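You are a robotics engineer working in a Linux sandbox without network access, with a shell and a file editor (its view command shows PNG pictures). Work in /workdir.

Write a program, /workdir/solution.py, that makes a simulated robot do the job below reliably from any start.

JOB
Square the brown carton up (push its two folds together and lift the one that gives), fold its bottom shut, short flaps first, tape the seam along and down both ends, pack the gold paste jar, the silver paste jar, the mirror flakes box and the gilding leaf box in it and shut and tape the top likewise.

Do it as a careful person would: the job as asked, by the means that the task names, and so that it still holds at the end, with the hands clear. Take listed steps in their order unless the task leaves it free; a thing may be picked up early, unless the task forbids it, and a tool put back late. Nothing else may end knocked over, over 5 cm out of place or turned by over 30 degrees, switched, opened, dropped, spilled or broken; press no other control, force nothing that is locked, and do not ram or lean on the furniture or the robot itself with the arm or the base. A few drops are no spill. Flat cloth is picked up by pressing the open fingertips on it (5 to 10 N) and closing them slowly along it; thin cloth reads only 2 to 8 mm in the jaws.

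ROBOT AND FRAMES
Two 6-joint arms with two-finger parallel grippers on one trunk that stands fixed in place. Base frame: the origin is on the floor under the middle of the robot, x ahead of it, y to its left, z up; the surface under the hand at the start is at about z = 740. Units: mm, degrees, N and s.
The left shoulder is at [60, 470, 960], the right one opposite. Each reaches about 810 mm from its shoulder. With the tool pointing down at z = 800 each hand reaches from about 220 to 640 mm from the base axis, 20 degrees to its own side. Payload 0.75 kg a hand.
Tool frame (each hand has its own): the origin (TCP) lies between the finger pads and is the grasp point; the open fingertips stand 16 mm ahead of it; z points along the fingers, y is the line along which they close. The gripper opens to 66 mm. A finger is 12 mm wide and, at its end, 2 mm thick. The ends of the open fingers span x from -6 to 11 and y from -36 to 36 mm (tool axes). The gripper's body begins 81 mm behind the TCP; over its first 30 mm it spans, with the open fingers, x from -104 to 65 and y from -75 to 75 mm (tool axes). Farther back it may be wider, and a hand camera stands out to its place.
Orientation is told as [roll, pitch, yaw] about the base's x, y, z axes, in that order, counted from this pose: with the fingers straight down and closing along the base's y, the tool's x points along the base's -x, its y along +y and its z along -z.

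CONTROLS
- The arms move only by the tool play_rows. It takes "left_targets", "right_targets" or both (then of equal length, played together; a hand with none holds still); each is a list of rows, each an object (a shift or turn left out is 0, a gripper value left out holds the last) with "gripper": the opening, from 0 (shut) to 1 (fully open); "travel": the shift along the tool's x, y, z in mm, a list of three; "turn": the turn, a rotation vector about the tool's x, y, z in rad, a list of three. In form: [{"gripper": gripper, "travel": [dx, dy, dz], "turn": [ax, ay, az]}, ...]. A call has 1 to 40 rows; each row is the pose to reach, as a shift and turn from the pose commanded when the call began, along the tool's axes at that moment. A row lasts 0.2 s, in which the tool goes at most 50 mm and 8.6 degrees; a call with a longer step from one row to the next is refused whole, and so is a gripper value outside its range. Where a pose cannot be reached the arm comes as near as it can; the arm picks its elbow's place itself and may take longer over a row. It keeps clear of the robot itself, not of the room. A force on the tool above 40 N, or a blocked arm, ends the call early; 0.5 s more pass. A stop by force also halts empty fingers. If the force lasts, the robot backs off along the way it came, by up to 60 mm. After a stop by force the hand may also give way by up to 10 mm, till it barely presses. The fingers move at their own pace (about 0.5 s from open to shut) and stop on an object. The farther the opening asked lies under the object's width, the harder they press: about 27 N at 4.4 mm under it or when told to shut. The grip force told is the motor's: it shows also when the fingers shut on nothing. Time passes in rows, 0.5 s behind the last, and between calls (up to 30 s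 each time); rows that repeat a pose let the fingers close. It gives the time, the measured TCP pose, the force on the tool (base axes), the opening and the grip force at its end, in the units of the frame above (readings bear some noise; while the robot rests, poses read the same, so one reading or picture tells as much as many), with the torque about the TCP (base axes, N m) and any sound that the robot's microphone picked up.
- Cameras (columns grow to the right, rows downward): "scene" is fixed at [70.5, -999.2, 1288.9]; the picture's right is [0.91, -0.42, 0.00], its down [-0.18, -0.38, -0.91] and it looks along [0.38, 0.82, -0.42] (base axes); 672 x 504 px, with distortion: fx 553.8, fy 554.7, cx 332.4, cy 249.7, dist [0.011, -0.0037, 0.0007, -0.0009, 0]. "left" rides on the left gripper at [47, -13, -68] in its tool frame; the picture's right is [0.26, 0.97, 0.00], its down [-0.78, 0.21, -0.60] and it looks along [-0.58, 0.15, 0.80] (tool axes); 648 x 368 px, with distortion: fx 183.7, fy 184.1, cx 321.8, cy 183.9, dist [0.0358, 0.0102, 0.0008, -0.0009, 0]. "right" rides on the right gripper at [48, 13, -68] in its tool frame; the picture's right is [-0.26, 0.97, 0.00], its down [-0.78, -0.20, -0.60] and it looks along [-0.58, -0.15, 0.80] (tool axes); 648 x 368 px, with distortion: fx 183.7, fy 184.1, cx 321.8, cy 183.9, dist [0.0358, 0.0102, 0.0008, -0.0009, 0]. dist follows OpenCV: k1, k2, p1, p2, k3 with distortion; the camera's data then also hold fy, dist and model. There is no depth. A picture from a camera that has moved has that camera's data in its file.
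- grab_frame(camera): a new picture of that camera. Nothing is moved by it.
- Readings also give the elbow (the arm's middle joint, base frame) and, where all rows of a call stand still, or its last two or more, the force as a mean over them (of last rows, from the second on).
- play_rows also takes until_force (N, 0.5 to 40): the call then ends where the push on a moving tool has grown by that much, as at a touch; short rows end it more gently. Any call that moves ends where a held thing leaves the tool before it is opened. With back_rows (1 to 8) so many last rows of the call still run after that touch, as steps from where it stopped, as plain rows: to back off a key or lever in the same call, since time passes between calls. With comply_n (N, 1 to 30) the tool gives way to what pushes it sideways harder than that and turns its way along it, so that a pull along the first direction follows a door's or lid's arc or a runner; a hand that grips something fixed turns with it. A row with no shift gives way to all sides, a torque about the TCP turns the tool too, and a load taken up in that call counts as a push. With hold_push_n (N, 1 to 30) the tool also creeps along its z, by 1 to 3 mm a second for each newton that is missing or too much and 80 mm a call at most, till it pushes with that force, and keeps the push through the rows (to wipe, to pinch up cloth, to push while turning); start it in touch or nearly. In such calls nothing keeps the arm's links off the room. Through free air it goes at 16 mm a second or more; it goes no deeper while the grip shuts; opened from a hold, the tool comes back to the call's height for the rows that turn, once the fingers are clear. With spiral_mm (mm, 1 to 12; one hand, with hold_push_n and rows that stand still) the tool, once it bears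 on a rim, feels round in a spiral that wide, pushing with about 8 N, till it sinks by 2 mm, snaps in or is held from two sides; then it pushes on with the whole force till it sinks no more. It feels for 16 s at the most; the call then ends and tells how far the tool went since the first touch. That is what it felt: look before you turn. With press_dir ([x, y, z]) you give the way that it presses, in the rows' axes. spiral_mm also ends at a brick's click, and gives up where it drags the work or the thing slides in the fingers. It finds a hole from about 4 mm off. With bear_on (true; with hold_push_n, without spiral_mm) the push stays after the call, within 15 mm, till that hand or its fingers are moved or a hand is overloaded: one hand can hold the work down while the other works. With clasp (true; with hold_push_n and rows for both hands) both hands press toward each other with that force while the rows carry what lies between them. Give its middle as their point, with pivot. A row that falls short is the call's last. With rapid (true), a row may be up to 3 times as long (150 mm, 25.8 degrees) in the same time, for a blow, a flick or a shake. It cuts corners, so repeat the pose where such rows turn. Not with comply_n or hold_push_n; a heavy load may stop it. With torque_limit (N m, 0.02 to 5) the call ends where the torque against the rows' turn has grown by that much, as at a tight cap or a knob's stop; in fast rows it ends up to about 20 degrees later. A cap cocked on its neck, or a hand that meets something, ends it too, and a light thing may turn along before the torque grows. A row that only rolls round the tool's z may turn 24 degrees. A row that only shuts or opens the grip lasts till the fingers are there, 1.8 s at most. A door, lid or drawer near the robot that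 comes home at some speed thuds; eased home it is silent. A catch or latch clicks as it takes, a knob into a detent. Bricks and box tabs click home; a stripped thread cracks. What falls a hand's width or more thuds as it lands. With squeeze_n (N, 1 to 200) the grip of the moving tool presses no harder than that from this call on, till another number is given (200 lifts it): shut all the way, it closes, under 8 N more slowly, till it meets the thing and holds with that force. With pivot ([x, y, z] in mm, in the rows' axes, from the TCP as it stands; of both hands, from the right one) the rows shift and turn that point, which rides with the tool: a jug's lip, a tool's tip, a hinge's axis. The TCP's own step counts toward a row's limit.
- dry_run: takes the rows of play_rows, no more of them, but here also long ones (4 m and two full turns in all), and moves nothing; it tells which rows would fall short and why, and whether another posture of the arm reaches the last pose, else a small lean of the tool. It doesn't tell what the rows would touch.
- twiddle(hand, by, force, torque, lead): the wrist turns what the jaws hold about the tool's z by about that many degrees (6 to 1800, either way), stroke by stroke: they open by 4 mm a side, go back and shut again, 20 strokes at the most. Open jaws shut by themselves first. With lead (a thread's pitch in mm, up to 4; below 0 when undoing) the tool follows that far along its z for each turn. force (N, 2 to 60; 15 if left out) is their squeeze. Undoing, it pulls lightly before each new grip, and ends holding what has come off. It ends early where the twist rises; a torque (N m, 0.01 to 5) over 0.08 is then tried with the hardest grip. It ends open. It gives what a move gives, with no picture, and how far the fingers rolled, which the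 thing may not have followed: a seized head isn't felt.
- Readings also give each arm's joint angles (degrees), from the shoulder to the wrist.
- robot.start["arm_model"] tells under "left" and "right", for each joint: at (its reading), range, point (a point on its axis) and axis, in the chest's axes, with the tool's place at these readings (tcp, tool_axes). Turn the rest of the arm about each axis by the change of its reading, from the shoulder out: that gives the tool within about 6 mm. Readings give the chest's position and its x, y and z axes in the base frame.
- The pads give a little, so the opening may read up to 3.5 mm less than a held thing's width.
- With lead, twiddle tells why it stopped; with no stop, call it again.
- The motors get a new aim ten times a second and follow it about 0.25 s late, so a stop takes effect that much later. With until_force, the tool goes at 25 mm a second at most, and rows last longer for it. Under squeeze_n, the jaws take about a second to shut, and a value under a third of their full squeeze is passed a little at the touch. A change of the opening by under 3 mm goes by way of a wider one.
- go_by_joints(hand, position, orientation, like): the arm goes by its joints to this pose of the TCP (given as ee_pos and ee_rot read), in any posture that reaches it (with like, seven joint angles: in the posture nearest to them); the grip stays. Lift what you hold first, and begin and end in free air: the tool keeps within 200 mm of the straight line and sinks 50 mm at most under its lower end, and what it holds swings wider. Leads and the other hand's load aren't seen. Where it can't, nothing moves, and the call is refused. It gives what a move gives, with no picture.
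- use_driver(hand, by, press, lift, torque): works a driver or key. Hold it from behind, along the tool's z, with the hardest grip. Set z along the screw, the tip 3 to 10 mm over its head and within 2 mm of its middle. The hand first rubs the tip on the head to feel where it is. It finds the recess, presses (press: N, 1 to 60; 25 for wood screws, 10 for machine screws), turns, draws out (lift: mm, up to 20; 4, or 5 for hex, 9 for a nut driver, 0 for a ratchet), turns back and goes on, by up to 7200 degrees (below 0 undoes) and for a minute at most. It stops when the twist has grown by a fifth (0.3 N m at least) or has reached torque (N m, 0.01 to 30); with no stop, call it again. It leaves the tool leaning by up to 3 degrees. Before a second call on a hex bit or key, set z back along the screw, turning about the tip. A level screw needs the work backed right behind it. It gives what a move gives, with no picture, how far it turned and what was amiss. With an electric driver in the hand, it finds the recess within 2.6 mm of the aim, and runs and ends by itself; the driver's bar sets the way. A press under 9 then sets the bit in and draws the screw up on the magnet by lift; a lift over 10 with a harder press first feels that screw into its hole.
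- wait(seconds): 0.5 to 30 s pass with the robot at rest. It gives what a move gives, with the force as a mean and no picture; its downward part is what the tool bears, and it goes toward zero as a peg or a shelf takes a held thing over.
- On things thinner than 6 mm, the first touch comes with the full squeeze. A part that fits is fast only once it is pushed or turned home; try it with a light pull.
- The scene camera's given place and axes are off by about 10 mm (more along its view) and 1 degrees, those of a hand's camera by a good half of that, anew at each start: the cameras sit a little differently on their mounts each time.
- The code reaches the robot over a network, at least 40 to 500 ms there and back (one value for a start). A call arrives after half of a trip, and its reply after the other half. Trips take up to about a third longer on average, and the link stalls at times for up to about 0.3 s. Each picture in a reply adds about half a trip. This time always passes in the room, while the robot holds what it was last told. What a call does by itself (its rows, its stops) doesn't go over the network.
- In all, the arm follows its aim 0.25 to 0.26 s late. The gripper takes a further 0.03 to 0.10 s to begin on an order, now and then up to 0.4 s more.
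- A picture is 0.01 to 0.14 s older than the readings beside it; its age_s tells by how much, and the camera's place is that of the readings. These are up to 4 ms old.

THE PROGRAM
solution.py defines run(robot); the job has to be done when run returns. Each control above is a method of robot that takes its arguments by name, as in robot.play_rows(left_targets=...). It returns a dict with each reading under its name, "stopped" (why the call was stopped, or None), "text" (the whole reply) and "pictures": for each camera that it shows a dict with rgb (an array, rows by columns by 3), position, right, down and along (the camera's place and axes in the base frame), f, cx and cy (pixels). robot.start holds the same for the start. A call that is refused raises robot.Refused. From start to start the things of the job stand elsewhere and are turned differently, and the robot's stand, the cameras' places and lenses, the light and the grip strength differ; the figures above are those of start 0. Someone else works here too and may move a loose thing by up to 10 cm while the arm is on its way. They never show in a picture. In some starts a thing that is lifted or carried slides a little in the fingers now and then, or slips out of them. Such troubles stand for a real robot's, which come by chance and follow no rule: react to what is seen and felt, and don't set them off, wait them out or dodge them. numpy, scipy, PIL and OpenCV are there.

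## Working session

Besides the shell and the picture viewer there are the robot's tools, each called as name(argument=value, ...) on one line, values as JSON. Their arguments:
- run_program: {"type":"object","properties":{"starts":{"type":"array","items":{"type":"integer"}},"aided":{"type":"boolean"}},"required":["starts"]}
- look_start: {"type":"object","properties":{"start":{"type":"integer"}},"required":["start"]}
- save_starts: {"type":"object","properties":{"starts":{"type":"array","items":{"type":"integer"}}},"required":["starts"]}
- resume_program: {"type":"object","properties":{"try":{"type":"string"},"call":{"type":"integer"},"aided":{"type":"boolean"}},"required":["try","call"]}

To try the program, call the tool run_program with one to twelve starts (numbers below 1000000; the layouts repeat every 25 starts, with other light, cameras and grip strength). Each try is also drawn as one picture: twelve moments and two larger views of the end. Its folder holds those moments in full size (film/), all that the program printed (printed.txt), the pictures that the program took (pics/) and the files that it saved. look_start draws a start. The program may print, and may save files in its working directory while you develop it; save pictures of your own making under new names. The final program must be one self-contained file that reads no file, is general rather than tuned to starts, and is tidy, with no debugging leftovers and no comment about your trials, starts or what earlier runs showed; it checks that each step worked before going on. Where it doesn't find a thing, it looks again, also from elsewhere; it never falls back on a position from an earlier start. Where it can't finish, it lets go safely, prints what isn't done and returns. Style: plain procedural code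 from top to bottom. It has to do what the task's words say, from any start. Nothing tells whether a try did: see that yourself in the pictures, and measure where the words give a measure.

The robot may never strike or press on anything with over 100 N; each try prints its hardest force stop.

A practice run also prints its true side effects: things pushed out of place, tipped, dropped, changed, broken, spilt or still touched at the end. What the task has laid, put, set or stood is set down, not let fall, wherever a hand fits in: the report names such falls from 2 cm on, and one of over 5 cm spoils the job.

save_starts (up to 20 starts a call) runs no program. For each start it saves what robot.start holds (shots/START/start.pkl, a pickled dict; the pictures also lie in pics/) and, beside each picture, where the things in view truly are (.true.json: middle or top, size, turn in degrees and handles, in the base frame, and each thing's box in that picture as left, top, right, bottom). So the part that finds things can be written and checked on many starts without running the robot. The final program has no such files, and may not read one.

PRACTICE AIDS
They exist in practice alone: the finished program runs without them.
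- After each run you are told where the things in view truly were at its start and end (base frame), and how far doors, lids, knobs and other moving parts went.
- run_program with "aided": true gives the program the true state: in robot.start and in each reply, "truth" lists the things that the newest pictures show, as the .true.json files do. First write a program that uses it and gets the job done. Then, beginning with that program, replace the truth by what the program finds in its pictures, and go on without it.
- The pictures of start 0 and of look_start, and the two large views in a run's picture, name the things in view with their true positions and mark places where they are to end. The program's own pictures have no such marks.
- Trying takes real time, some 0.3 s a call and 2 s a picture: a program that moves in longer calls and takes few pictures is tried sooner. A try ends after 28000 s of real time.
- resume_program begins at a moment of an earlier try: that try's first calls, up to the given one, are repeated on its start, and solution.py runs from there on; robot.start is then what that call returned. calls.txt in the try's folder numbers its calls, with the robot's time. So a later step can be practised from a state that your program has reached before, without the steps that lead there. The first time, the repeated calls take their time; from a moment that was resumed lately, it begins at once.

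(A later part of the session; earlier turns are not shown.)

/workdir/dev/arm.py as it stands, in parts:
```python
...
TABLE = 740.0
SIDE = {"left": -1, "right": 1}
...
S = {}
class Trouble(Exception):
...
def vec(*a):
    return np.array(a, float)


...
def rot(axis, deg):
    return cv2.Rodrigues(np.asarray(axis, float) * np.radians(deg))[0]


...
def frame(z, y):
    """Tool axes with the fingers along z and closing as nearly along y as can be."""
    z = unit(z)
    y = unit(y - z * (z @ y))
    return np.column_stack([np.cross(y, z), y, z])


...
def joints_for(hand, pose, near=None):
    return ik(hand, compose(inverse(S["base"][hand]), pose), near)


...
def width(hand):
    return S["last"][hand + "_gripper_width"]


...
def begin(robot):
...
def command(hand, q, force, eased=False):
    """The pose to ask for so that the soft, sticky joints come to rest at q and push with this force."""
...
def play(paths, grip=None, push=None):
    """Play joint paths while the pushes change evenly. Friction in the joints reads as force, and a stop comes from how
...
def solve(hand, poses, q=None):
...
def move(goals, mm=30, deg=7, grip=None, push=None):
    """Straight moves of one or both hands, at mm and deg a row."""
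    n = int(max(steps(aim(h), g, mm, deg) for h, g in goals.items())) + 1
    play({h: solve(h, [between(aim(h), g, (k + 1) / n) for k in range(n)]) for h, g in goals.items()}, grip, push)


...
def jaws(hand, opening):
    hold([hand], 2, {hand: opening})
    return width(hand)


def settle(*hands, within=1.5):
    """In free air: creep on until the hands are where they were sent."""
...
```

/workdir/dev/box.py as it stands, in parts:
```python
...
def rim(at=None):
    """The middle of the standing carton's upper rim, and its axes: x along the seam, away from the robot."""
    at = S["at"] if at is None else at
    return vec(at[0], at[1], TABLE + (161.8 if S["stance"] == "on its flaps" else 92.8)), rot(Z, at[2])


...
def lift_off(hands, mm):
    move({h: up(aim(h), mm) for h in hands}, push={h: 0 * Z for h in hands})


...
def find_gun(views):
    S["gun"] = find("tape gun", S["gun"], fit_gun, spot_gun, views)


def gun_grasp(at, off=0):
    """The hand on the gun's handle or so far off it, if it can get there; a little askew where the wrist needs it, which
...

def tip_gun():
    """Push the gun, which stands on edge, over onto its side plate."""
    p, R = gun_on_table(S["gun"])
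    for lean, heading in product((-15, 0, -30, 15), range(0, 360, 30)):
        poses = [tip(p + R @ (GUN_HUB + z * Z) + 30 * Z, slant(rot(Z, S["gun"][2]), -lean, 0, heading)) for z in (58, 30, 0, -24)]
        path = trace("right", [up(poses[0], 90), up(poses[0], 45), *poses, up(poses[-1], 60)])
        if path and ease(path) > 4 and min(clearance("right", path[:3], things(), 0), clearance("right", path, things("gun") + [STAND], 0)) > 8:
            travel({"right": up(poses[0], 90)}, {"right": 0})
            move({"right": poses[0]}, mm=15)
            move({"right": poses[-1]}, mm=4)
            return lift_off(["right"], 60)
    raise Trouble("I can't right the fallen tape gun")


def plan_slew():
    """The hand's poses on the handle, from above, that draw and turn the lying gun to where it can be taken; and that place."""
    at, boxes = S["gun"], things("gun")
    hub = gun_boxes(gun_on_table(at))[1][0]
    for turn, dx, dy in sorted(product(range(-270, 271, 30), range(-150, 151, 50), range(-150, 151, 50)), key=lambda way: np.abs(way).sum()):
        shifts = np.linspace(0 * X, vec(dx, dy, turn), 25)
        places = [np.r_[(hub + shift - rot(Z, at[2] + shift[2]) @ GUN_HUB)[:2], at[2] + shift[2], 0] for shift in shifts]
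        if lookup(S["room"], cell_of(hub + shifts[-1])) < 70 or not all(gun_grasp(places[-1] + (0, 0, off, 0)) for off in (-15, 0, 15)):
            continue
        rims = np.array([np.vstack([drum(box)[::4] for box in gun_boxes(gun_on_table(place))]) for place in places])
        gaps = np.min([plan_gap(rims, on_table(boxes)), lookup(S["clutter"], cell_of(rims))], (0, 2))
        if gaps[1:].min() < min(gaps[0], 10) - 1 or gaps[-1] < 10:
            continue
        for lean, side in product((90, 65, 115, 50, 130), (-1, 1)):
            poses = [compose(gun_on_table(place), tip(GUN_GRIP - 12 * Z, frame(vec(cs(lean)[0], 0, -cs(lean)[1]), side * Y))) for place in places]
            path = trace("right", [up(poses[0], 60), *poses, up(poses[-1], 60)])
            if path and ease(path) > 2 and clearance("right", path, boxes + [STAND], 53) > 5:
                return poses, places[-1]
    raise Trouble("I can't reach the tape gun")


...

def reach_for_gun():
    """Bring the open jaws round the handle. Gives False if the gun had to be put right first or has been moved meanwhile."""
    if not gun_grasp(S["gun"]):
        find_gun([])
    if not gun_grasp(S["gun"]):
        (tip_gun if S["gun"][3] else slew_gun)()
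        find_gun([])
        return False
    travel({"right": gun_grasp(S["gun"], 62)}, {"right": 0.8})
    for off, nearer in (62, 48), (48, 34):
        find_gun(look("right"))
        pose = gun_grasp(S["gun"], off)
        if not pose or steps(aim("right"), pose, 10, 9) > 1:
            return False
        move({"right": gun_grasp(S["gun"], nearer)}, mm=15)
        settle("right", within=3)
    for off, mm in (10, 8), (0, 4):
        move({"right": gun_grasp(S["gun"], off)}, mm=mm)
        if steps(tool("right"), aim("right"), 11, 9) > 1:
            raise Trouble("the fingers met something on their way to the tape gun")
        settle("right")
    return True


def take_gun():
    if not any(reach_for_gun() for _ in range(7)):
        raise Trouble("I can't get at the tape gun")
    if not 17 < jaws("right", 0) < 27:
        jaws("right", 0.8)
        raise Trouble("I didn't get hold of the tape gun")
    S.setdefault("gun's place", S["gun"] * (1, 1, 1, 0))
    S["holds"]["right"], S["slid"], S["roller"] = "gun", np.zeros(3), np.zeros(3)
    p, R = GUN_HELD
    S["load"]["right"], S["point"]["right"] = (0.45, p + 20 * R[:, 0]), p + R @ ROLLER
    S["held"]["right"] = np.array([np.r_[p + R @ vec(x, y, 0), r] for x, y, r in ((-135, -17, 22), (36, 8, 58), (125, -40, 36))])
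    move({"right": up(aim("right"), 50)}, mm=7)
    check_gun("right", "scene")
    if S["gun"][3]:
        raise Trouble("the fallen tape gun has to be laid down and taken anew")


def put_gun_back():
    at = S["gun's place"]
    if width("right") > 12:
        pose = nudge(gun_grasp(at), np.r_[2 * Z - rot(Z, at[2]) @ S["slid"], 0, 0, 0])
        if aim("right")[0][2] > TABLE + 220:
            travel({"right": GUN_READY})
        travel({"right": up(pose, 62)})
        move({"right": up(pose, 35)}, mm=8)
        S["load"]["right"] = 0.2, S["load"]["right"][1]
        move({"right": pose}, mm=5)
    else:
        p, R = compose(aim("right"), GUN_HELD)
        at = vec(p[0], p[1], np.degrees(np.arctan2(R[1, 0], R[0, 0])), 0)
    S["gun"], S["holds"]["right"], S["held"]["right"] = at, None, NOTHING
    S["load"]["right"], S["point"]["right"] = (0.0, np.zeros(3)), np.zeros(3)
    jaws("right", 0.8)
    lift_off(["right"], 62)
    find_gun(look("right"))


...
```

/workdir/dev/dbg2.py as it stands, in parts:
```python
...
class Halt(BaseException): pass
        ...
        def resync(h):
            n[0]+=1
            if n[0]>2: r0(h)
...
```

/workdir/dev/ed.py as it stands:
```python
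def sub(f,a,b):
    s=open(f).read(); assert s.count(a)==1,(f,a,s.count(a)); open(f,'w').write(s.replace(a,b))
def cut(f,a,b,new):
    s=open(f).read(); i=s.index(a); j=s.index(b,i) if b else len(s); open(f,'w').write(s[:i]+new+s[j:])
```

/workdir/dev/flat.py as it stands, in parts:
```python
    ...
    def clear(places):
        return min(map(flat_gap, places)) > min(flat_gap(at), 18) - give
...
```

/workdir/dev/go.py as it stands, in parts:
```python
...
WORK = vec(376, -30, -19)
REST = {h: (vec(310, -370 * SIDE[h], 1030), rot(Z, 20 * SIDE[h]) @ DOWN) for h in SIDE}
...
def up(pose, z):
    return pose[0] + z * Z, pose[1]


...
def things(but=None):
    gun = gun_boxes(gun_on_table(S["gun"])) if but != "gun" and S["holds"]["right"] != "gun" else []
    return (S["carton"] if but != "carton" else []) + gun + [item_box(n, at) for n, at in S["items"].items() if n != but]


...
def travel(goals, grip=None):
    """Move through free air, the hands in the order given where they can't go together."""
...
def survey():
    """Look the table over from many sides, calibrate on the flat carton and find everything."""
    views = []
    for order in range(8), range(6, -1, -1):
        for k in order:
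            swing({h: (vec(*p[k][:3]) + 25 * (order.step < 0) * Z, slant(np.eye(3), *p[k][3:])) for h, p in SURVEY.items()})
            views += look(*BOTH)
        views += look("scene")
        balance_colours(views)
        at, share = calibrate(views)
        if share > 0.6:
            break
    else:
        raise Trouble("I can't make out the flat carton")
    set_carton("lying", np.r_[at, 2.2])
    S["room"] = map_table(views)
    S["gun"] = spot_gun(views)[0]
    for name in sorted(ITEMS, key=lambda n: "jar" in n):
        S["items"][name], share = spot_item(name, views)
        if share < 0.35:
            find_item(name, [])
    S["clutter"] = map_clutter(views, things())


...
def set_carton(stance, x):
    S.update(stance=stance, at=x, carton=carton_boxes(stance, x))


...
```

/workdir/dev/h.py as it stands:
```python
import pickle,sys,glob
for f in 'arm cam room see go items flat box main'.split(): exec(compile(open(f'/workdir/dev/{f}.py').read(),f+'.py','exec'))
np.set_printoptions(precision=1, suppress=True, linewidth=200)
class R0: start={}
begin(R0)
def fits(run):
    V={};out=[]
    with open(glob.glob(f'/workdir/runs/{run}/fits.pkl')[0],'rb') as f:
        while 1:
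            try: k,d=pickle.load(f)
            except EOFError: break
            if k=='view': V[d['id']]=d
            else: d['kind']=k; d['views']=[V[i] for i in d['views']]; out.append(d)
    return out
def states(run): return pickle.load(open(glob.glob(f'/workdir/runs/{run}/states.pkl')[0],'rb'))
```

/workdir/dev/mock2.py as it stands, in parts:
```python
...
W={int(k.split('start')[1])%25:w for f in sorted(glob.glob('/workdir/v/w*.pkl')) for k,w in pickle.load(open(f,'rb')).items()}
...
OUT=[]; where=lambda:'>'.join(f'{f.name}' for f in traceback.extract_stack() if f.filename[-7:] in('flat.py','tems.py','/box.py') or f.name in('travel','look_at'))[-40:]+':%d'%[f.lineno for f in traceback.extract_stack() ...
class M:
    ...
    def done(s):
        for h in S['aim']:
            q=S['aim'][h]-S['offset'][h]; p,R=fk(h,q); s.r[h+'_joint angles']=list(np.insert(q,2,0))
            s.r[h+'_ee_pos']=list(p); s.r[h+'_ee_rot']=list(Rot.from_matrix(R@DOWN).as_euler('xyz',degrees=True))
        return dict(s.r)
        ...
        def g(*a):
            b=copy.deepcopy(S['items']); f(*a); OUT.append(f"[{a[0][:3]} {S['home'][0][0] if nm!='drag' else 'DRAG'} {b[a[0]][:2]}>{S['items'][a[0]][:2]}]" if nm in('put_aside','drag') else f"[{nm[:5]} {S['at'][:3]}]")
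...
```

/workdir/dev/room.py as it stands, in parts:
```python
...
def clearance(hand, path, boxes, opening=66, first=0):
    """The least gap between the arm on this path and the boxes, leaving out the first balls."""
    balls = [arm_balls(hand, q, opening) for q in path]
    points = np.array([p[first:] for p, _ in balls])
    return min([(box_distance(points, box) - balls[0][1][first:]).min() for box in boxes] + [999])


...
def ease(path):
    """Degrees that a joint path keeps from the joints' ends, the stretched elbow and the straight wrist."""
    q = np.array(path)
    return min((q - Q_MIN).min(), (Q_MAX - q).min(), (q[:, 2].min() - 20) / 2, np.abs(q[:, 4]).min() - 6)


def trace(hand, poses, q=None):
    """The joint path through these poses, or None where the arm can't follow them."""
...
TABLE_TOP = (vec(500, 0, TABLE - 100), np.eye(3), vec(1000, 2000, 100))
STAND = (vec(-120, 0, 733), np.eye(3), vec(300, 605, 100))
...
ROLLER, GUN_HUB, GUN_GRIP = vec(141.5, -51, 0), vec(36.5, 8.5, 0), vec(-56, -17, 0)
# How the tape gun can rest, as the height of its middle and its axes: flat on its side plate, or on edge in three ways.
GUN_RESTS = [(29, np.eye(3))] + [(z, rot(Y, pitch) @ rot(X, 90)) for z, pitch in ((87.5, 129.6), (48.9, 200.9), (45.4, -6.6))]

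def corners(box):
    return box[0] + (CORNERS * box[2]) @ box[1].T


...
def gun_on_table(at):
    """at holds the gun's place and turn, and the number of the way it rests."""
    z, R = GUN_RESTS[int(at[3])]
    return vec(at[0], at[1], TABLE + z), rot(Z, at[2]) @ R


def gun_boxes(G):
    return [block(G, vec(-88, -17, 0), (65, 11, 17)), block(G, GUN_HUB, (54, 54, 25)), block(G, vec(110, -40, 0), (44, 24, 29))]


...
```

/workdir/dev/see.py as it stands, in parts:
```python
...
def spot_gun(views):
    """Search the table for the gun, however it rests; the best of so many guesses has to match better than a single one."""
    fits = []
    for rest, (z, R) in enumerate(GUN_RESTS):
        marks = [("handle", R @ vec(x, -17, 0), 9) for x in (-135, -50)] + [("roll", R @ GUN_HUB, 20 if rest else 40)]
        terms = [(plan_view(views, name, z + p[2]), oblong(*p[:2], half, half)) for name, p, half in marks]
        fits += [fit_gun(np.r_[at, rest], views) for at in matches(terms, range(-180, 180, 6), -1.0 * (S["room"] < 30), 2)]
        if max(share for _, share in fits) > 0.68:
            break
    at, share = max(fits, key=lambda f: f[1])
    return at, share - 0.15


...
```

```bash
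cd /workdir/dev && cat dbg2.py | head -120; cat ed.py; cat mock2.py | head -60; tail -30 ../runs/075*/out.txt | cut -c1-220
```

```text
import pickle, time, sys, traceback, copy
np.set_printoptions(precision=1, suppress=True, linewidth=250)
OUT=open('out.txt','w'); TR=open('trace.txt','w'); NC=[0]; STATES={}; TRUE={}; FITS=open('fits.pkl','wb')
I=lambda v:'['+' '.join('%d'%round(x) for x in v)+']'
def P(*a): print(*a,file=OUT,flush=True); print('>>',*a,file=TR,flush=True)
def state(): return copy.deepcopy({k:v for k,v in S.items() if k not in('robot','last')})
def where():
    fs=[f for f in traceback.extract_stack() if f.name in TOP]; return '>'.join(f.name[:4] for f in fs[:-1])+''.join(f'>{f.name}:{f.lineno}' for f in fs[-1:])
TOP='drag survey take_item put_aside slide_flat raise_fold stand_up shut_flaps crease_short fold_short raise_long hold_short_and_fold_long take_gun put_gun_back tape_seam turn_over splay pack get_clear find_carton find bring_back lay_tape'.split()
def gauge(p,yaw=0):
    g=S.get('gauge',(0*Z,np.eye(3))); return np.r_[g[0]+g[1]@vec(*p),yaw+turn_of(g[1])[2]]
def cpose(T):
    a=None
    for n,f in(('left wall',0),('right wall',0),('back wall',1)):
        if n in T: a=180-T[n]['now'] if f else T[n]['now']
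    if a is None: return
    c,s=cs(a); A=[];B=[]
    mid={'left':vec(-100-1.7*s,0,1.7*c),'right':vec(100+1.7*s,0,-1.7*c),'front':vec(-70*c,0,-70*s-1.7),'back':vec(70*c,0,70*s+1.7)}
    for w,m in mid.items():
        n='brown carton' if w=='front' else w+' wall'
        if n in T: A.append(m);B.append(T[n]['centre'])
        for e,k in(('top',1),('bottom',-1)):
            n=f'{w} {e} flap'
            if n in T: A.append(m+Y*k*(45.5 if w in('front','back') else 41.6)); B.append(T[n]['pivot'])
    if len(A)<4: return
    A=np.array(A);B=np.array(B); R=Rot.align_vectors(B-B.mean(0),A-A.mean(0))[0].as_matrix()
    return B.mean(0)-R@A.mean(0),R,a
def ctrue():
    c=cpose(TRUE)
    if not c: return np.zeros(6)
    p,R,a=c; lie=abs(R[2,2])>.7
    g=gauge(p-lie*70*cs(a)[0]*R[:,0],np.degrees(np.arctan2(R[1,0],R[0,0])))
    return vec(g[0],g[1],g[3] if lie else wrap(g[3],180),a if lie or R[2,1]>0 else 180-a,p[2]-740,np.degrees(np.arccos(min(1,abs(R[2,2 if lie else 1])))))
def tstr():
    T=TRUE; s='C'+I(ctrue())
    for e in('bottom','top'): s+=' '+e[0].upper()+':'+','.join(f"{T[f'{w} {e} flap']['now']:.0f}" if f'{w} {e} flap' in T else '' for w in('left','right','front','back'))
    return s
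def true_at(n):
    t=TRUE.get(n); return gauge(t['centre'],t['yaw'])[[0,1,3]] if t else np.full(3,9999)
def gstr():
    t=TRUE.get('red tape gun')
    if t is None: return ''
    G0=compose(tool('right'),GUN_HELD); c=gauge(t['centre'])[:3]; hd=gauge(t['handles'][0])[:3]
    def res(x):
        R=rot(x,1)@G0[1]; hz=np.abs(R[2])@vec(*t['size'])
        return np.r_[c+R@vec(-93,-17,0)-hd,1.5*(np.degrees(np.arccos(R[2,2]))-t['tilt']),hz-np.ptp(t['foot_top_z']),.02*x]
    G=c,rot(least_squares(res,np.zeros(3)).x,1)@G0[1]; d=compose(inverse(G0),G); o,F=rim(ctrue() if ctrue().any() else None)
    return f" gun{I(d[0]+d[1]@GUN_GRIP-GUN_GRIP)}{I(turn_of(d[1]))} roller{I((G[0]+G[1]@ROLLER-o-BOARD*Z)@F)}"
def istr():
    o,F=rim(ctrue()); return ' '.join(f"{n[:3]}{I((gauge(TRUE[n]['centre'])[:3]-o)@F)}t{TRUE[n]['tilt']}" for n in ITEMS if n in TRUE and n not in S['items'])
class Spy:
    def __init__(s,r): s.r=r; s.start=r.start; s.Refused=r.Refused
    def __getattr__(s,n):
        def f(**k):
            x=getattr(s.r,n)(**k); NC[0]+=1
            if n!='grab_frame': TRUE.clear()
            TRUE.update({t['name'].replace('brown carton ', ''): t for t in x.get('truth',[])})
            if x.get('stopped'): P(f'#{NC[0]} STOPPED',where(),x['stopped'][:160])
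            if x.get('heard') and x['heard'].replace('rip','').strip(', '): P(f'#{NC[0]} heard',where(),x['heard'])
            if n=='grab_frame': cv2.imwrite(f"s{NC[0]:03d}_{k['camera']}.jpg",x['pictures'][k['camera']]['rgb'][...,::-1])
            elif len(S['aim'])==2:
                S['last']=x; t=f"#{NC[0]} {x['time_s']:.0f}s {where()} "
                for h in SIDE:
                    if h+'_targets' in k or n=='wait': t+=f"{h[0].upper()}{I(tool(h)[0])}e{I(tool(h)[0]-aim(h)[0])}F{I(x[h+'_contact_force'])}w{width(h):.1f}{'g%d'%x[h+'_grasp_force'] if 'take_gun' in t else ''} q{true_joints(h)[2]:.0f} "
                    if np.abs(true_joints(h)-S['aim'][h]).max()>12 and len(k.get(h+'_targets',[]))<40: P(f'#{NC[0]} JOINTS',where(),h,I(true_joints(h)),I(S['aim'][h]))
                print(t+tstr()+(gstr() if S['holds']['right']=='gun' else '')+' '+(istr() if 'pack' in t or 'take_item' in t or 'put_aside' in t else ''),x.get('heard') or '',file=TR,flush=True)
            return x
        return f
def spy(name,after):
    f=globals()[name]
    def g(*a,**k):
        r=f(*a,**k); after(r,*a,**k); return r
    globals()[name]=g
SAVED={}
def dump(kind,args,views,r,true):
    for v in views:
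        if 'id' not in v: v['id']=len(SAVED); SAVED[v['id']]=1; pickle.dump(('view',{k:x for k,x in v.items() if k=='rgb' or not(isinstance(x,np.ndarray) and x.size>999) and k!='balls'}),FITS)
    st=state()
    for k in('room','clutter'):
        if k in st: st[k]=np.uint8(np.minimum(st[k],255))
    pickle.dump((kind,dict(args=args,views=[v['id'] for v in views],S=st,r=r,true=true,where=where(),n=NC[0],T=dict(TRUE))),FITS); FITS.flush()
def after_cal(r,views):
    t=ctrue(); R=rot(Z,r[0][2]-t[2])
    if t.any(): S['gauge']=(vec(*r[0][:2],0)-R@vec(*t[:2],0),R)
    P('calibrated',r[0]-t[:3],round(r[1],2)); dump('cal',(),views,r,t)
def after_carton(r,stance,x,views,wide=1):
    t=ctrue(); P(f"  #{NC[0]} fit {where()} w{wide} {I(r[0])} sh{r[1]:.2f} err{r[0][:4]-t[:4] if t.any() else ''} {tstr()[tstr().index('B:'):] if len(x)>4 else ''}"); dump('carton',(stance,x,wide),views,r,t)
def after_item(r,name,at,views):
    if 'spot_item' in [f.name for f in traceback.extract_stack()]: return
    e=r[0]-true_at(name); e[2]=wrap(e[2],180)*('box' in name); P(f"  #{NC[0]} {name[:3]} {where()} {I(r[0])} moved{I(r[0]-at)} sh{r[1]:.2f} err{I(e)}"); dump('item',(name,at),views,r,true_at(name))
def after_gun(r,at,views): P(f"  #{NC[0]} gun {I(r[0])} moved{I(r[0]-at)} sh{r[1]:.2f} err{r[0][:3]-true_at('red tape gun')}"); dump('gun',(at,),views,r,true_at('red tape gun'))
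spy('calibrate',after_cal); spy('fit_carton',after_carton); spy('fit_item',after_item); spy('fit_gun',after_gun); spy('spot_item',lambda r,n,v:after_item(r,n,r[0],v))
spy('missing',lambda r,v:r and P(f'  #{NC[0]} MISSING',where(),r))
spy('check_gun',lambda r,*c:P(f'  #{NC[0]} slid',I(S['roller']),gstr()))
def after_fit(r,shape,x0,sigma,views,*a):
    if 'check_gun' in shape.__qualname__ and not x0.any(): P(f'  #{NC[0]} slid fit',I(r[0]),round(r[1],2)); dump('held',(),views,r,gstr())
spy('fit',after_fit)
class Halt(BaseException): pass
def traced(k,name,f):
    def g():
        STATES[NC[0]]=(k,state()); pickle.dump(STATES,open('states.pkl','wb')); P(f"== #{NC[0]} {S['last']['time_s']:.0f}s {name} {tstr()}",istr() if k>7 else '')
        if k>LAST: raise Halt
        try: f()
        except Exception as e:
            P('TROUBLE',repr(e),[(f.name,f.lineno) for f in traceback.extract_tb(e.__traceback__)][1:7])
            if not RETRY: raise Halt
            raise
    return name,g
STEPS=[traced(k,*s) for k,s in enumerate(STEPS)]
run0=run
def run(robot):
    global STEPS,resync,begin
    t=time.time()
    if robot.start['time_s']>1:
        import glob,re
        c=[(f,int(n)) for f in glob.glob('/workdir/runs/0[4-9]*/out.txt')+glob.glob('/workdir/runs/1*/out.txt') for n,s in re.findall(r'== #(\d+) (\d+)s',open(f).read()) if abs(int(s)-robot.start['time_s'])<3]
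        c=[(pickle.load(open(f.replace('out.txt','states.pkl'),'rb'))[n],n,f) for f,n in sorted(c)]
        (k,st),NC[0],f=min(c,key=lambda c:sum(np.linalg.norm(fk(h,c[0][1]['aim'][h]-c[0][1]['offset'][h])[0]-robot.start[h+'_ee_pos']) for h in SIDE))
def sub(f,a,b):
    s=open(f).read(); assert s.count(a)==1,(f,a,s.count(a)); open(f,'w').write(s.replace(a,b))
def cut(f,a,b,new):
    s=open(f).read(); i=s.index(a); j=s.index(b,i) if b else len(s); open(f,'w').write(s[:i]+new+s[j:])
"""kinematic dry run of the whole job with ideal vision: mock2.py [starts]"""
import os; os.environ['OMP_NUM_THREADS']=os.environ['OPENBLAS_NUM_THREADS']='1'
import sys,pickle,time,traceback,copy,glob
from multiprocessing import Pool
for f in 'arm cam room see go items flat box'.split(): exec(compile(open(f'/workdir/dev/{f}.py').read(),f'/workdir/dev/{f}.py','exec'))
np.set_printoptions(precision=0,suppress=True,linewidth=200)
W={int(k.split('start')[1])%25:w for f in sorted(glob.glob('/workdir/v/w*.pkl')) for k,w in pickle.load(open(f,'rb')).items()}
for f in sorted(glob.glob('/workdir/runs/*/states.pkl')):
    if int(f.split('/')[3][:3])>43:
        for i,(k,st) in enumerate([s for s in pickle.load(open(f,'rb')).values() if s[0]==1]):
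            if k==1: W[int(f.split('start')[1].split('/')[0])%25+100*(i>0)]={**{k:st[k] for k in('room','clutter','gun','items','offset','base','mount')},'flat':st['at'][:3]}
OUT=[]; where=lambda:'>'.join(f'{f.name}' for f in traceback.extract_stack() if f.filename[-7:] in('flat.py','tems.py','/box.py') or f.name in('travel','look_at'))[-40:]+':%d'%[f.lineno for f in traceback.extract_stack() if f.filename[-7:] in('flat.py','tems.py','/box.py')][-1]
class M:
    def __init__(s,n): s.start=pickle.load(open(f'/workdir/shots/{n%100}/start.pkl','rb')); s.r=dict(s.start,stopped=None,heard='rip snap'); s.n=0; s.pics=0
    def done(s):
        for h in S['aim']:
            q=S['aim'][h]-S['offset'][h]; p,R=fk(h,q); s.r[h+'_joint angles']=list(np.insert(q,2,0))
            s.r[h+'_ee_pos']=list(p); s.r[h+'_ee_rot']=list(Rot.from_matrix(R@DOWN).as_euler('xyz',degrees=True))
        return dict(s.r)
    def play_rows(s,**k):
        w=where(); s.n+=1; s.r['heard']='rip' if 'roll' in w else 'snap'
        for h in SIDE:
            q=np.delete(s.r[h+'_joint angles'],2); jump=0
            for row in k.get(h+'_targets',[]):
                q1=ik(h,compose(S['sent'][h],(np.array(row['travel']),rot(np.degrees(row['turn']),1))),q)
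                if q1 is None: OUT.append(f'unreach {h} {w}'); break
                if row is not k[h+'_targets'][0]: jump=max(jump,np.abs(q1-q).max())
                q=q1
                if row['gripper'] or not S['holds'][h]: s.r[h+'_gripper_width']=max(66*row['gripper'],48 if 'take_item' in w else 21 if 'take_gun' in w else 3 if 'stand_up' in w else 0)
            if jump>24: OUT.append(f'jump{jump:.0f} {h} {w}')
        s.r['time_s']+=.8+.2*max(len(k.get(h+'_targets',[])) for h in SIDE); return s.done()
    def go_by_joints(s,**k): return s.done()
    def wait(s,seconds): s.r['time_s']+=seconds; return s.done()
def look(*n): S['robot'].pics+=len(n); return [0]
def fit_carton(s,x,v,wide=1): return x,1
def check_gun(*c): pass
def missing(v): return []
def fit_item(n,at,v): return at,1
def find(what,at,*a): return at
play0=play
def play(paths,*a,**k):
    w=where(); full={h:paths.get(h,[S['aim'][h]]) for h in SIDE}; g=arm_gap(full,30)
    if g<5: OUT.append(f'arms{g:.0f} {w}')
    for h,p in paths.items():
        op=66*S['grip'][h]; c=clearance(h,p,[STAND],op)
        if c<8: OUT.append(f'stand{c:.0f} {h} {w}')
        c=clearance(h,p,things(),op) if 'travel' in w else clearance(h,p,things('carton'),op,12) if 'item' not in w and 'aside' not in w else 99
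        if c<4: OUT.append(f'near{c:.0f} {h} {w}')
        q=np.array(p); e=min((q-Q_MIN).min(),(Q_MAX-q).min())
        if q[:,2].min()<(44 if S['load'][h][0] else 28): OUT.append(f'elbow{q[:,2].min():.0f} {h} {w}')
        if e<2: OUT.append(f'limit{e:.0f} {h} {w}')
    if os.environ.get('V') and os.environ['V'] in w: OUT.append(f'\n{w} '+str({h[0]:(len(p),p[-1]) for h,p in paths.items()}).replace('array',''))
    play0(paths,*a,**k)
for nm in('put_aside','slide_flat','raise_fold','drag'):
    def mk(nm,f):
        def g(*a):
            b=copy.deepcopy(S['items']); f(*a); OUT.append(f"[{a[0][:3]} {S['home'][0][0] if nm!='drag' else 'DRAG'} {b[a[0]][:2]}>{S['items'][a[0]][:2]}]" if nm in('put_aside','drag') else f"[{nm[:5]} {S['at'][:3]}]")
        return g
    globals()[nm]=mk(nm,globals()[nm])
def job(n):
  #316 gun [338 -371 -19 0] moved[0 0 0 0] sh0.00 err[ -9661.2 -10369.7 -10018. ]
  #316 gun [533 -445 179 0] moved[-7 -5 5 0] sh0.34 err[ -9466.  -10443.6  -9820. ]
  #316 gun [521 -474 -166 0] moved[21 16 8 0] sh0.24 err[ -9477.9 -10473.2 -10165.1]
  #316 gun [311 -63 -96 1] moved[-14 12 -6 0] sh0.03 err[ -9688.4 -10061.9 -10094.8]
  #316 gun [362 -74 -131 1] moved[-13 21 1 0] sh0.01 err[ -9636.8 -10073.5 -10130.3]
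  #316 gun [505 -435 -1 2] moved[35 15 -7 0] sh0.22 err[ -9493.9 -10434.2  -9999.7]
  #316 gun [525 -433 -1 2] moved[-25 -13 5 0] sh0.22 err[ -9473.6 -10432.4  -9999.9]
  #316 gun [570 -425 165 3] moved[-5 -15 9 0] sh0.20 err[ -9428.9 -10424.   -9834.2]
  #316 gun [522 -438 176 3] moved[-3 -13 2 0] sh0.21 err[ -9477.1 -10436.6  -9822.8]
  #321 gun [338 -371 -19 0] moved[0 0 0 0] sh0.00 err[ -9661.2 -10369.7 -10018. ]
  #321 gun [538 -448 -184 0] moved[-2 -3 -4 0] sh0.15 err[ -9461.  -10447.4 -10182.6]
  #321 gun [486 -521 -153 0] moved[-4 -16 9 0] sh0.11 err[ -9512.7 -10519.5 -10152.3]
  #321 gun [359 -88 -126 1] moved[-6 -3 0 0] sh0.02 err[ -9639.6 -10087.2 -10125.3]
  #321 gun [305 -110 -149 1] moved[-10 -10 -5 0] sh0.01 err[ -9694.  -10109.3 -10147.8]
  #321 gun [474 -462 2 2] moved[19 -17 2 0] sh0.14 err[ -9524.9 -10460.7  -9997. ]
  #321 gun [543 -409 -14 2] moved[-12 1 -2 0] sh0.12 err[ -9455.7 -10408.4 -10012.8]
  #321 gun [563 -406 155 3] moved[-7 -11 -1 0] sh0.16 err[ -9436.3 -10405.4  -9844.1]
  #321 gun [521 -432 162 3] moved[-9 -7 -6 0] sh0.13 err[ -9478.5 -10431.1  -9836.9]
  #325 gun [338 -371 -19 0] moved[0 0 0 0] sh0.00 err[ -9661.2 -10369.7 -10018. ]
  #325 gun [536 -445 178 0] moved[11 -10 4 0] sh0.35 err[ -9463.4 -10443.7  -9821.5]
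  #325 gun [522 -445 178 0] moved[47 0 4 0] sh0.30 err[ -9476.9 -10443.6  -9820.9]
  #325 gun [472 -420 158 1] moved[42 -5 2 0] sh0.11 err[ -9526.9 -10419.3  -9841.3]
  #325 gun [477 -421 158 1] moved[-23 -6 2 0] sh0.11 err[ -9522.4 -10420.4  -9841.4]
  #325 gun [530 -430 -4 2] moved[-10 -5 2 0] sh0.34 err[ -9468.7 -10429.1 -10003.1]
  #325 gun [497 -425 -9 2] moved[32 10 -9 0] sh0.31 err[ -9502.  -10423.8 -10008.3]
  #325 gun [526 -429 170 3] moved[-4 -4 2 0] sh0.33 err[ -9473.4 -10427.8  -9828.7]
  #325 gun [524 -430 168 3] moved[44 0 -6 0] sh0.31 err[ -9475.3 -10429.1  -9830.6]
TROUBLE Trouble("I can't find the tape gun") [('cycle', 2272), ('take_gun', 1844), ('<genexpr>', 1844), ('reach_for_gun', 1822), ('find_gun', 1757), ('find', 1029)]
== RESULT ready I can't find the tape gun [338 -371 -19 0] [489 -522 15 0]
END C[391 -42 -12 90 116 0] B:91,90,52,52 T:0,0,1,0  real 727 calls 325 sim 761.2
```

```bash
cd /workdir/dev && cat pv.py; echo ----; cat t33.py; echo ----; cat t34.py; echo; sed -n 120,160p dbg2.py; sed -n 60,90p mock2.py; ls ../runs | tail -14
```

```text
import os; os.environ['OMP_NUM_THREADS']=os.environ['OPENBLAS_NUM_THREADS']='1'
exec(open('h.py').read())
import json
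def setup(run,k=0):
    global SEAT
    F=fits(run); d=[d for d in F if d['kind']=='gun'][k]; begin(R0); S.update(d['S']); SEAT={v['name']:v['seat'] for v in F[0]['views']}
def pviews(run,*names,w=66):
    V=[];arms={}
    for n in names:
        j=json.load(open(f'/workdir/runs/{run}/pics/{n}.json')); c=n.split('_')[1]
        v=dict(j,name=c,rgb=cv2.imread(f'/workdir/runs/{run}/pics/{n}.png')[...,::-1].copy(),seat=SEAT[c]); V.append(v)
        if c in SIDE: v['q'],v['width']=arms[c]=ik(c,compose(told_camera(j),inverse(SEAT[c]))),w
    for v in V: v['arms']={h:a for h,a in arms.items() if h!=v['name']} or {'left':(joints_for('left',REST['left']),66)}
    return V
def draw(views,parts):
    o=[]
    for v in views:
        a=v['rgb'][...,::-1].copy()
        for _,p in parts: cv2.polylines(a,[cv2.convexHull(project(v,p).astype(np.int32))],True,(0,255,0))
        o.append(cv2.resize(a,(520,295)))
    return np.hstack(o)
----
exec(open('pv.py').read())
from multiprocessing import Pool
import time
def job(run):
    F=fits(run); out=[]
    for k,d in enumerate([d for d in F if d['kind']=='gun']):
        begin(R0); S.update(d['S']); S['gun']=np.r_[d['r'][0],0]
        if not S['gain']: balance_colours(F[0]['views'])
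        t=time.time()
        x,s=spot_gun(d['views']) if k==0 else fit_gun(np.r_[d['args'][0],0],d['views'])
        pose=compose(gun_on_table(x), GUN_HOLD); path=trace('right',[pose,up(pose,60)]); S['held']['right']=NOTHING
        c=[clearance('right',path,[TABLE_TOP],53,12),clearance('right',path,[STAND],53),clearance('right',path,things('gun'),53)] if path else [99]*3
        out.append([int(run[9:]),k,100*d['r'][1],100*s,*(x[:3]-d['r'][0]),x[3],time.time()-t,*c])
    return out
runs=[d.split('/')[-2] for d in sorted(glob.glob('/workdir/runs/06[1-9]*/fits.pkl')+glob.glob('/workdir/runs/07*/fits.pkl'))]
a=np.array(sum(Pool(2).imap(job,runs),[])); print(len(runs),len(a))
for m in a[:,1]==0,a[:,1]>0: print(np.percentile(a[m,2:],[0,2,10,50,90,100],0))
print(a[(a[:,3]<50)|(abs(a[:,4:7]).max(1)>3)|(a[:,9:].min(1)<3)])
----
exec(open('pv.py').read())
from multiprocessing import Pool
def job(run):
    F=fits(run); out=[]
    for k,d in enumerate([d for d in F if d['kind']=='gun'][:5]):
        begin(R0); S.update(d['S'])
        if not S['gain']: balance_colours(F[0]['views'])
        if np.linalg.norm(d['r'][0][:2]-d['true'][:2])>12: continue
        near=[v for v in d['views'] if v['name'] in SIDE]; r=[k,d['r'][1]]
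        for cham in 0,1.5,2.5,4:
            def shape(x):
                (p, R, half), roll_box, _ = gun_boxes(gun_on_table([*x, 0]))
                return [("handle", np.vstack([corners((p, R, half - cham * (1 - axis))) for axis in np.eye(3)])), ("roll", drum(roll_box))]
            x,s=fit(shape,d['args'][0],vec(10,10,4),near); r+=[s,refine(lambda v: shape(v)[::-1], x, x, vec(1, 1, 1), near, [2.5])[1]]
        out.append(r)
    return out
runs=[d.split('/')[-2] for d in sorted(glob.glob('/workdir/runs/06[3-9]*/fits.pkl')+glob.glob('/workdir/runs/07*/fits.pkl'))]
a=np.array(sum(Pool(2).imap(job,runs),[])); print(len(runs),len(a))
for m in a[:,0]==0,a[:,0]>0: print(100*np.percentile(a[m,1:],[0,2,10,50,90,100],0))

        (k,st),NC[0],f=min(c,key=lambda c:sum(np.linalg.norm(fk(h,c[0][1]['aim'][h]-c[0][1]['offset'][h])[0]-robot.start[h+'_ee_pos']) for h in SIDE))
        P('resumed',f); STEPS=STEPS[k:]; r0=resync; n=[0]
        def begin(r): S.update(gain=dict.fromkeys(("left","right","scene"),(1,1)),needed=[],size=dict(ITEMS),packed={},maybe=[],faint=[],point={h:0*Z for h in SIDE}); S.update(st,robot=r,last=r.start)
        def resync(h):
            n[0]+=1
            if n[0]>2: r0(h)
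    if 'experiment' in globals(): STEPS=[traced(0,'exp',experiment),traced(999,'end',None)]
    try: run0(Spy(robot))
    except Halt: print('halt')
    except Exception: P(traceback.format_exc()); print('EXC')
    if INSPECT and S['stance']!='lying' and not any(S['holds'].values()):
        o,F=rim(); travel(REST,OPEN)
        for u,w,hd in (150,-70,145),(-160,-30,10): travel({'right':(o+F@vec(u,w,25),slant(F,0,0,hd))}); cv2.imwrite(f'end{u}.png',look('right')[0]['rgb'][...,::-1])
    P('END',tstr(),istr() if len(S.get('at',()))>4 else '',"real",round(time.time()-t),"calls",NC[0],'sim',S['last']['time_s'])
def job(n):
    OUT.clear(); t=time.time(); m=M(n); begin(m); S.update(copy.deepcopy(W[n])); set_carton('lying',np.r_[W[n]['flat'],2.2])
    for h,p in SURVEY.items(): resync(h); S['aim'][h]=joints_for(h,(vec(*p[-1][:3]),slant(np.eye(3),*p[-1][3:]))); S['sent'][h]=command(h,S['aim'][h],0*Z)
    S['last']=m.done()
    try:
        for name,f in STEPS[1:]: f()
    except Trouble as e: OUT.append(f'TROUBLE {name}: {e} '+str([(f.name,f.lineno) for f in traceback.extract_tb(e.__traceback__)][1:5]))
    except Exception: OUT.append(traceback.format_exc()[-600:])
    return f"L{n} cpu{time.time()-t:.0f} sim{m.r['time_s']:.0f} calls{m.n} pics{m.pics}",list(dict.fromkeys(OUT))
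if __name__=='__main__':
    seen=set(); import re; key=lambda x:x if x[0] in '[T' else re.sub(r'^([a-z]+)-?\d+',r'\1',x)
    for h,o in Pool(2).imap(job,[int(a) for a in sys.argv[1:]] or sorted(W)):
        print(h,'; '.join(x for x in o if key(x) not in seen).replace('.',''),flush=True); seen|=set(map(key,o))
071_start410
071_start411
071_start412
071_start415
071_start416
071_start417
071_start418
071_start419
072_start412
073_start412
074_start412
074_start417
074_start418
075_start412
```

```bash
cd /workdir/dev && mkdir -p bak75 && cp arm.py cam.py room.py see.py go.py items.py flat.py box.py main.py bak75/ && cat > /tmp/e.py <<'EOF'
exec(open('ed.py').read())
cut('room.py','# How the tape gun can rest','\n\ndef corners','''# How the tape gun can rest, as the height of its middle and its axes: on its side plate, plate up, or on edge in three ways.
GUN_RESTS = [(z, rot(Y, pitch) @ rot(X, turn)) for z, pitch, turn in ((29, 0, 0), (28, -3.5, 180), (87.5, 129.6, 90), (48.9, 200.9, 90), (45.4, -6.6, 90))]
''')
sub('see.py','''for x in (-135, -50)] + [("roll", R @ GUN_HUB, 20 if rest else 40)]''','''for x in (-135, -70)] + [("roll", R @ GUN_HUB, 20 if rest > 1 else 40)]''')
cut('box.py','def plan_slew','def reach_for_gun','''def tail_arc(at, side, top, leans):
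    """The hand's poses on the end of the lying gun's handle that raise it by top about its nose, if the arm can follow them."""
    (p, R), F = gun_on_table(at), rot(Z, at[2])
    nose = vec(p[0], p[1], TABLE) + 154 * F[:, 0] - 17 * R[:, 1]
    for high, low in product(leans, (0, -20, 20, -35, 35)):
        poses = [(nose + F @ rot(Y, angle) @ vec(-279, 0, 31), frame(F @ rot(Y, lean) @ -Z, side * R[:, 1]))
                 for angle, lean in np.linspace((0, low), (top, high), 36)]
        path = trace("right", [up(poses[0], 60), up(poses[0], 30), *poses, up(poses[-1], 30)])
        if path and ease(path) > 4 and min(clearance("right", path, things("gun") + [STAND], 53),
                                           clearance("right", path[:3], gun_boxes((p, R)) + [TABLE_TOP], 53, 12)) > 3:
            return poses
    return None


def fetch_gun():
    """Lift the gun by the end of its handle till it hangs, and lay it down on its side plate in its place."""
    top, leans = (122, range(-45, 46, 15)) if S["gun"][3] else (70, range(45, -46, -15))
    for side in 1, -1:
        rise, lay = tail_arc(S["gun"], side, top, leans), tail_arc(S["gun's place"], side, 90, range(-45, 1, 15))
        if rise and lay:
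            break
    else:
        raise Trouble("I can't reach the tape gun")
    travel({"right": up(rise[0], 60)}, {"right": 0.8})
    settle("right", within=3)
    move({"right": rise[0]}, mm=8)
    grip_gun(lay)
    play({"right": solve("right", rise)})
    down = -rise[-1][1][2]
    S["load"]["right"], S["held"]["right"] = (0.45, 0 * Z), np.array([np.r_[far * down, r] for far, r in ((80, 25), (160, 70), (230, 50))])
    move({"right": up(rise[-1], 30)}, mm=7)
    put_gun_back()


''')
sub('box.py','''    if not gun_grasp(S["gun"]):
        find_gun([])
    if not gun_grasp(S["gun"]):
        (tip_gun if S["gun"][3] else slew_gun)()
        find_gun([])
        return False
''','''    if not gun_grasp(S["gun"]):
        find_gun([])
    if not gun_grasp(S["gun"]):
        (tip_gun if S["gun"][3] > 1 else fetch_gun)()
        return False
''')
sub('box.py','''            return lift_off(["right"], 60)
    raise Trouble("I can't right''','''            lift_off(["right"], 60)
            return find_gun([])
    raise Trouble("I can't right''')
sub('box.py','''def take_gun():
    if not any(reach_for_gun() for _ in range(7)):
        raise Trouble("I can't get at the tape gun")
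    if not 17 < jaws("right", 0) < 27:
        jaws("right", 0.8)
        raise Trouble("I didn't get hold of the tape gun")
    S.setdefault("gun's place", S["gun"] * (1, 1, 1, 0))
    S["holds"]["right"], S["slid"], S["roller"] = "gun", np.zeros(3), np.zeros(3)
''','''def take_gun():
    if not any(reach_for_gun() for _ in range(7)):
        raise Trouble("I can't get at the tape gun")
    if "slid" not in S:
        S["gun's place"] = S["gun"] * (1, 1, 1, 0)
    grip_gun(None)
''')
sub('box.py','''def tip_gun():''','''def grip_gun(way_down):
    if not 17 < jaws("right", 0) < 27:
        jaws("right", 0.8)
        raise Trouble("I didn't get hold of the tape gun")
    S["holds"]["right"], S["way down"], S["slid"], S["roller"] = "gun", way_down, np.zeros(3), np.zeros(3)


def tip_gun():''')
sub('box.py','''    if width("right") > 12:
        pose = nudge''','''    if width("right") > 12 and S["way down"]:
        travel({"right": up(S["way down"][-1], 30)})
        move({"right": S["way down"][-1]}, mm=7)
        S["load"]["right"] = 0.2, 0 * Z
        play({"right": solve("right", S["way down"][::-1])})
    elif width("right") > 12:
        pose = nudge''')
sub('go.py','''    S["gun"] = spot_gun(views)[0]''','''    S["gun"] = S["gun's place"] = spot_gun(views)[0]''')
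EOF
python3 /tmp/e.py && cat > t35.py <<'EOF'
exec(open('pv.py').read())
import time
F=fits('075_start412'); G=[d for d in F if d['kind']=='gun']
seen=set()
for d in G:
    if d['n'] in seen or len(d['views'])<3: continue
    seen.add(d['n'])
    if len(seen)>5: break
    begin(R0); S.update(d['S']); t=time.time(); print(d['n'],len(d['views']),spot_gun(d['views']),time.time()-t)
S['gun']=vec(533,-452,-166,1); print(gun_grasp(S['gun']))
for side in 1,-1:
    t=time.time(); print(side,bool(tail_arc(S['gun'],side,122,range(-45,46,15))),bool(tail_arc(S["gun's place"],side,90,range(-45,1,15))),time.time()-t)
EOF
python3 t35.py
```

```text
197 4 (array([ 534.1, -451.5, -166.2,    1. ]), np.float64(0.5781746031746032)) 3.631272792816162
201 7 (array([ 533.7, -451.6, -166.2,    1. ]), np.float64(0.5759350935093509)) 4.646581649780273
206 7 (array([ 532.7, -451.5, -165.6,    1. ]), np.float64(0.26596540439457694)) 11.2090585231781
210 7 (array([ 535.6, -452. , -168.6,    1. ]), np.float64(0.1524661508704062)) 12.302557706832886
214 7 (array([ 535.5, -450.1, -166.5,    1. ]), np.float64(0.589246068455134)) 6.555078506469727
None
1 True True 0.10753989219665527
-1 True True 0.10502076148986816
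```

```bash
cd /workdir/dev && cat > t36.py <<'EOF'
exec(open('mock2.py').read().split("def job(n)")[0].replace("21 if 'take_gun' in w","21 if 'grip_gun' in w"))
def job(n):
    res=[]; rng=np.random.default_rng(n)
    for k in range(4):
        OUT.clear(); m=M(n); begin(m); S.update(copy.deepcopy(W[n])); set_carton('on its flaps',np.r_[WORK,90,90,90,90,90])
        S["gun's place"]=np.r_[S['gun'][:3],0]
        for h in SIDE: resync(h); S['aim'][h]=joints_for(h,REST[h]); S['sent'][h]=command(h,S['aim'][h],0*Z)
        S['last']=m.done()
        S['gun']=vec(rng.uniform(330,560),rng.uniform(-520,-300),rng.uniform(-180,180),k%2); g=S['gun']; S['slid']=0*Z
        try: take_gun(); r='ok'
        except Trouble as e: r=str(e)[:40]+str([[bool(tail_arc(a,s,t,l)) for a,t,l in((g,122 if g[3] else 70,range(-45,46,15)),(S["gun's place"],90,range(-45,1,15)))] for s in(1,-1)])+str(g)
        res.append(r+' '+';'.join(sorted(set(o.split()[0] for o in OUT))))
    return n,S["gun's place"],res
for r in Pool(2).imap(job,[n for n in sorted(W) if n<25]): print(*r)
EOF
python3 t36.py 2>&1 | cut -c1-420
```

```text
0 [ 442. -460.   -5.    0.] ['ok ', 'the right hand has no clear way to [ 624[[False, False], [False, False]][ 334. -341.  149.    1.] stand-147', 'ok ', 'the right hand has no clear way to [ 624[[False, False], [False, False]][ 545. -341. -179.    1.] stand-33']
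1 [ 428. -476.   23.    0.] ['ok ', "I can't reach the tape gun[[False, True], [False, True]][ 548. -451.  -28.    1.] ", 'ok ', 'ok ']
2 [ 439. -527.    3.    0.] ['ok ', 'the right hand has no clear way to [ 625[[False, False], [False, False]][ 351. -388.   82.    1.] ', 'ok ', 'ok ']
3 [ 499. -568.   21.    0.] ['ok ', "I can't reach the tape gun[[False, True], [False, True]][ 464. -499.  -24.    1.] ", 'ok ', 'ok stand7']
4 [ 440. -544.   28.    0.] ['ok ', 'ok ', 'ok ', "I can't reach the tape gun[[False, True], [False, True]][ 455. -322.   -8.    1.] "]
5 [ 447. -537.    5.    0.] ['ok ', 'ok ', 'ok ', 'ok ']
6 [ 387. -601.   12.    0.] ['ok ', 'ok elbow22;elbow36;near3', 'ok ', 'the right hand has no clear way to [ 572[[False, False], [False, False]][ 358. -509.  126.    1.] stand-97']
7 [ 430. -454.   20.    0.] ['ok ', 'the right hand has no clear way to [ 610[[False, False], [False, False]][ 382. -454.  134.    1.] stand-97', 'ok ', 'ok ']
8 [ 442. -631.   10.    0.] ['ok ', "I can't reach the tape gun[[False, True], [False, True]][ 511. -329.  -39.    1.] ", 'ok ', 'ok ']
9 [ 454. -477.   12.    0.] ['ok ', 'the right hand has no clear way to [ 638[[False, False], [False, False]][ 509. -362.  150.    1.] stand-33', 'ok ', 'the right hand has no clear way to [ 638[[False, False], [False, False]][ 431. -413. -157.    1.] stand-97']
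10 [ 454. -463.   22.    0.] ['ok ', 'ok stand-9', 'ok ', "I can't reach the tape gun[[False, True], [False, True]][ 550. -338.  -58.    1.] "]
11 [ 421. -405.   15.    0.] ['ok stand-3;stand0', 'the right hand has no clear way to [ 604[[False, False], [False, False]][ 337. -487.  154.    1.] stand-147', 'ok ', "I can't reach the tape gun[[False, True], [False, False]][ 473. -439.    4.    1.] "]
12 [ 490. -520.   16.    0.] ['ok ', 'ok ', 'ok ', "I can't reach the tape gun[[False, True], [False, True]][ 527. -519.   15.    1.] "]
13 [ 452. -480.   10.    0.] ['ok ', 'the right hand has no clear way to [ 637[[False, False], [False, False]][ 390. -503.  161.    1.] stand-147', 'ok ', 'the right hand has no clear way to [ 637[[False, False], [False, False]][ 557. -457.  113.    1.] ']
14 [ 434. -607.    8.    0.] ['ok ', "I can't reach the tape gun[[False, True], [False, True]][ 528. -379.   17.    1.] ", 'ok ', 'the right hand has no clear way to [ 619[[False, False], [False, False]][ 462. -356. -157.    1.] stand-84']
15 [ 426. -419.    3.    0.] ['ok ', 'ok stand-10;stand6', 'ok ', 'the right hand has no clear way to [ 612[[False, False], [False, False]][ 554. -348.  124.    1.] ']
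16 [ 453. -487.    4.    0.] ['ok ', 'the right hand has no clear way to [ 639[[False, False], [False, False]][ 410. -383. -172.    1.] stand-143', 'ok ', 'ok ']
17 [ 506. -590.    7.    0.] ['ok ', 'ok ', 'ok ', 'ok stand5']
18 [ 508. -611.   17.    0.] ['ok ', 'the right hand has no clear way to [ 690[[False, False], [False, False]][ 349. -307.   23.    1.] near-53', 'ok ', 'the right hand has no clear way to [ 690[[False, False], [False, False]][ 358. -451.   85.    1.] near-26']
19 [ 429. -410.   18.    0.] ['ok ', 'the right hand has no clear way to [ 611[[False, False], [False, False]][ 344. -452.   79.    1.] ', 'ok ', "I can't reach the tape gun[[False, True], [False, True]][ 541. -316.  -23.    1.] "]
20 [ 438. -532.   22.    0.] ['ok ', 'the right hand has no clear way to [ 616[[False, False], [False, False]][ 450. -430. -154.    1.] stand-87', 'ok ', 'ok ']
21 [ 421. -386.    6.    0.] ['ok ', 'the right hand has no clear way to [ 607[[False, False], [False, False]][ 350. -381.  173.    1.] stand-147', 'ok ', 'ok stand3;stand6']
22 [ 518. -524.    1.    0.] ['ok ', 'the right hand has no clear way to [ 703[[False, False], [False, False]][ 480. -419.  176.    1.] stand-97', 'ok ', 'the right hand has no clear way to [ 703[[False, False], [False, False]][ 458. -386. -162.    1.] stand-97']
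23 [ 442. -651.   24.    0.] ['ok ', 'the right hand has no clear way to [ 618[[False, False], [False, False]][ 356. -376.  127.    1.] stand-97', 'ok ', 'ok ']
24 [ 531. -522.   22.    0.] ['ok ', "I can't reach the tape gun[[False, True], [False, True]][ 446. -396.   25.    1.] ", 'ok ', "I can't reach the tape gun[[False, True], [False, True]][ 519. -363.  -32.    1.] "]
```

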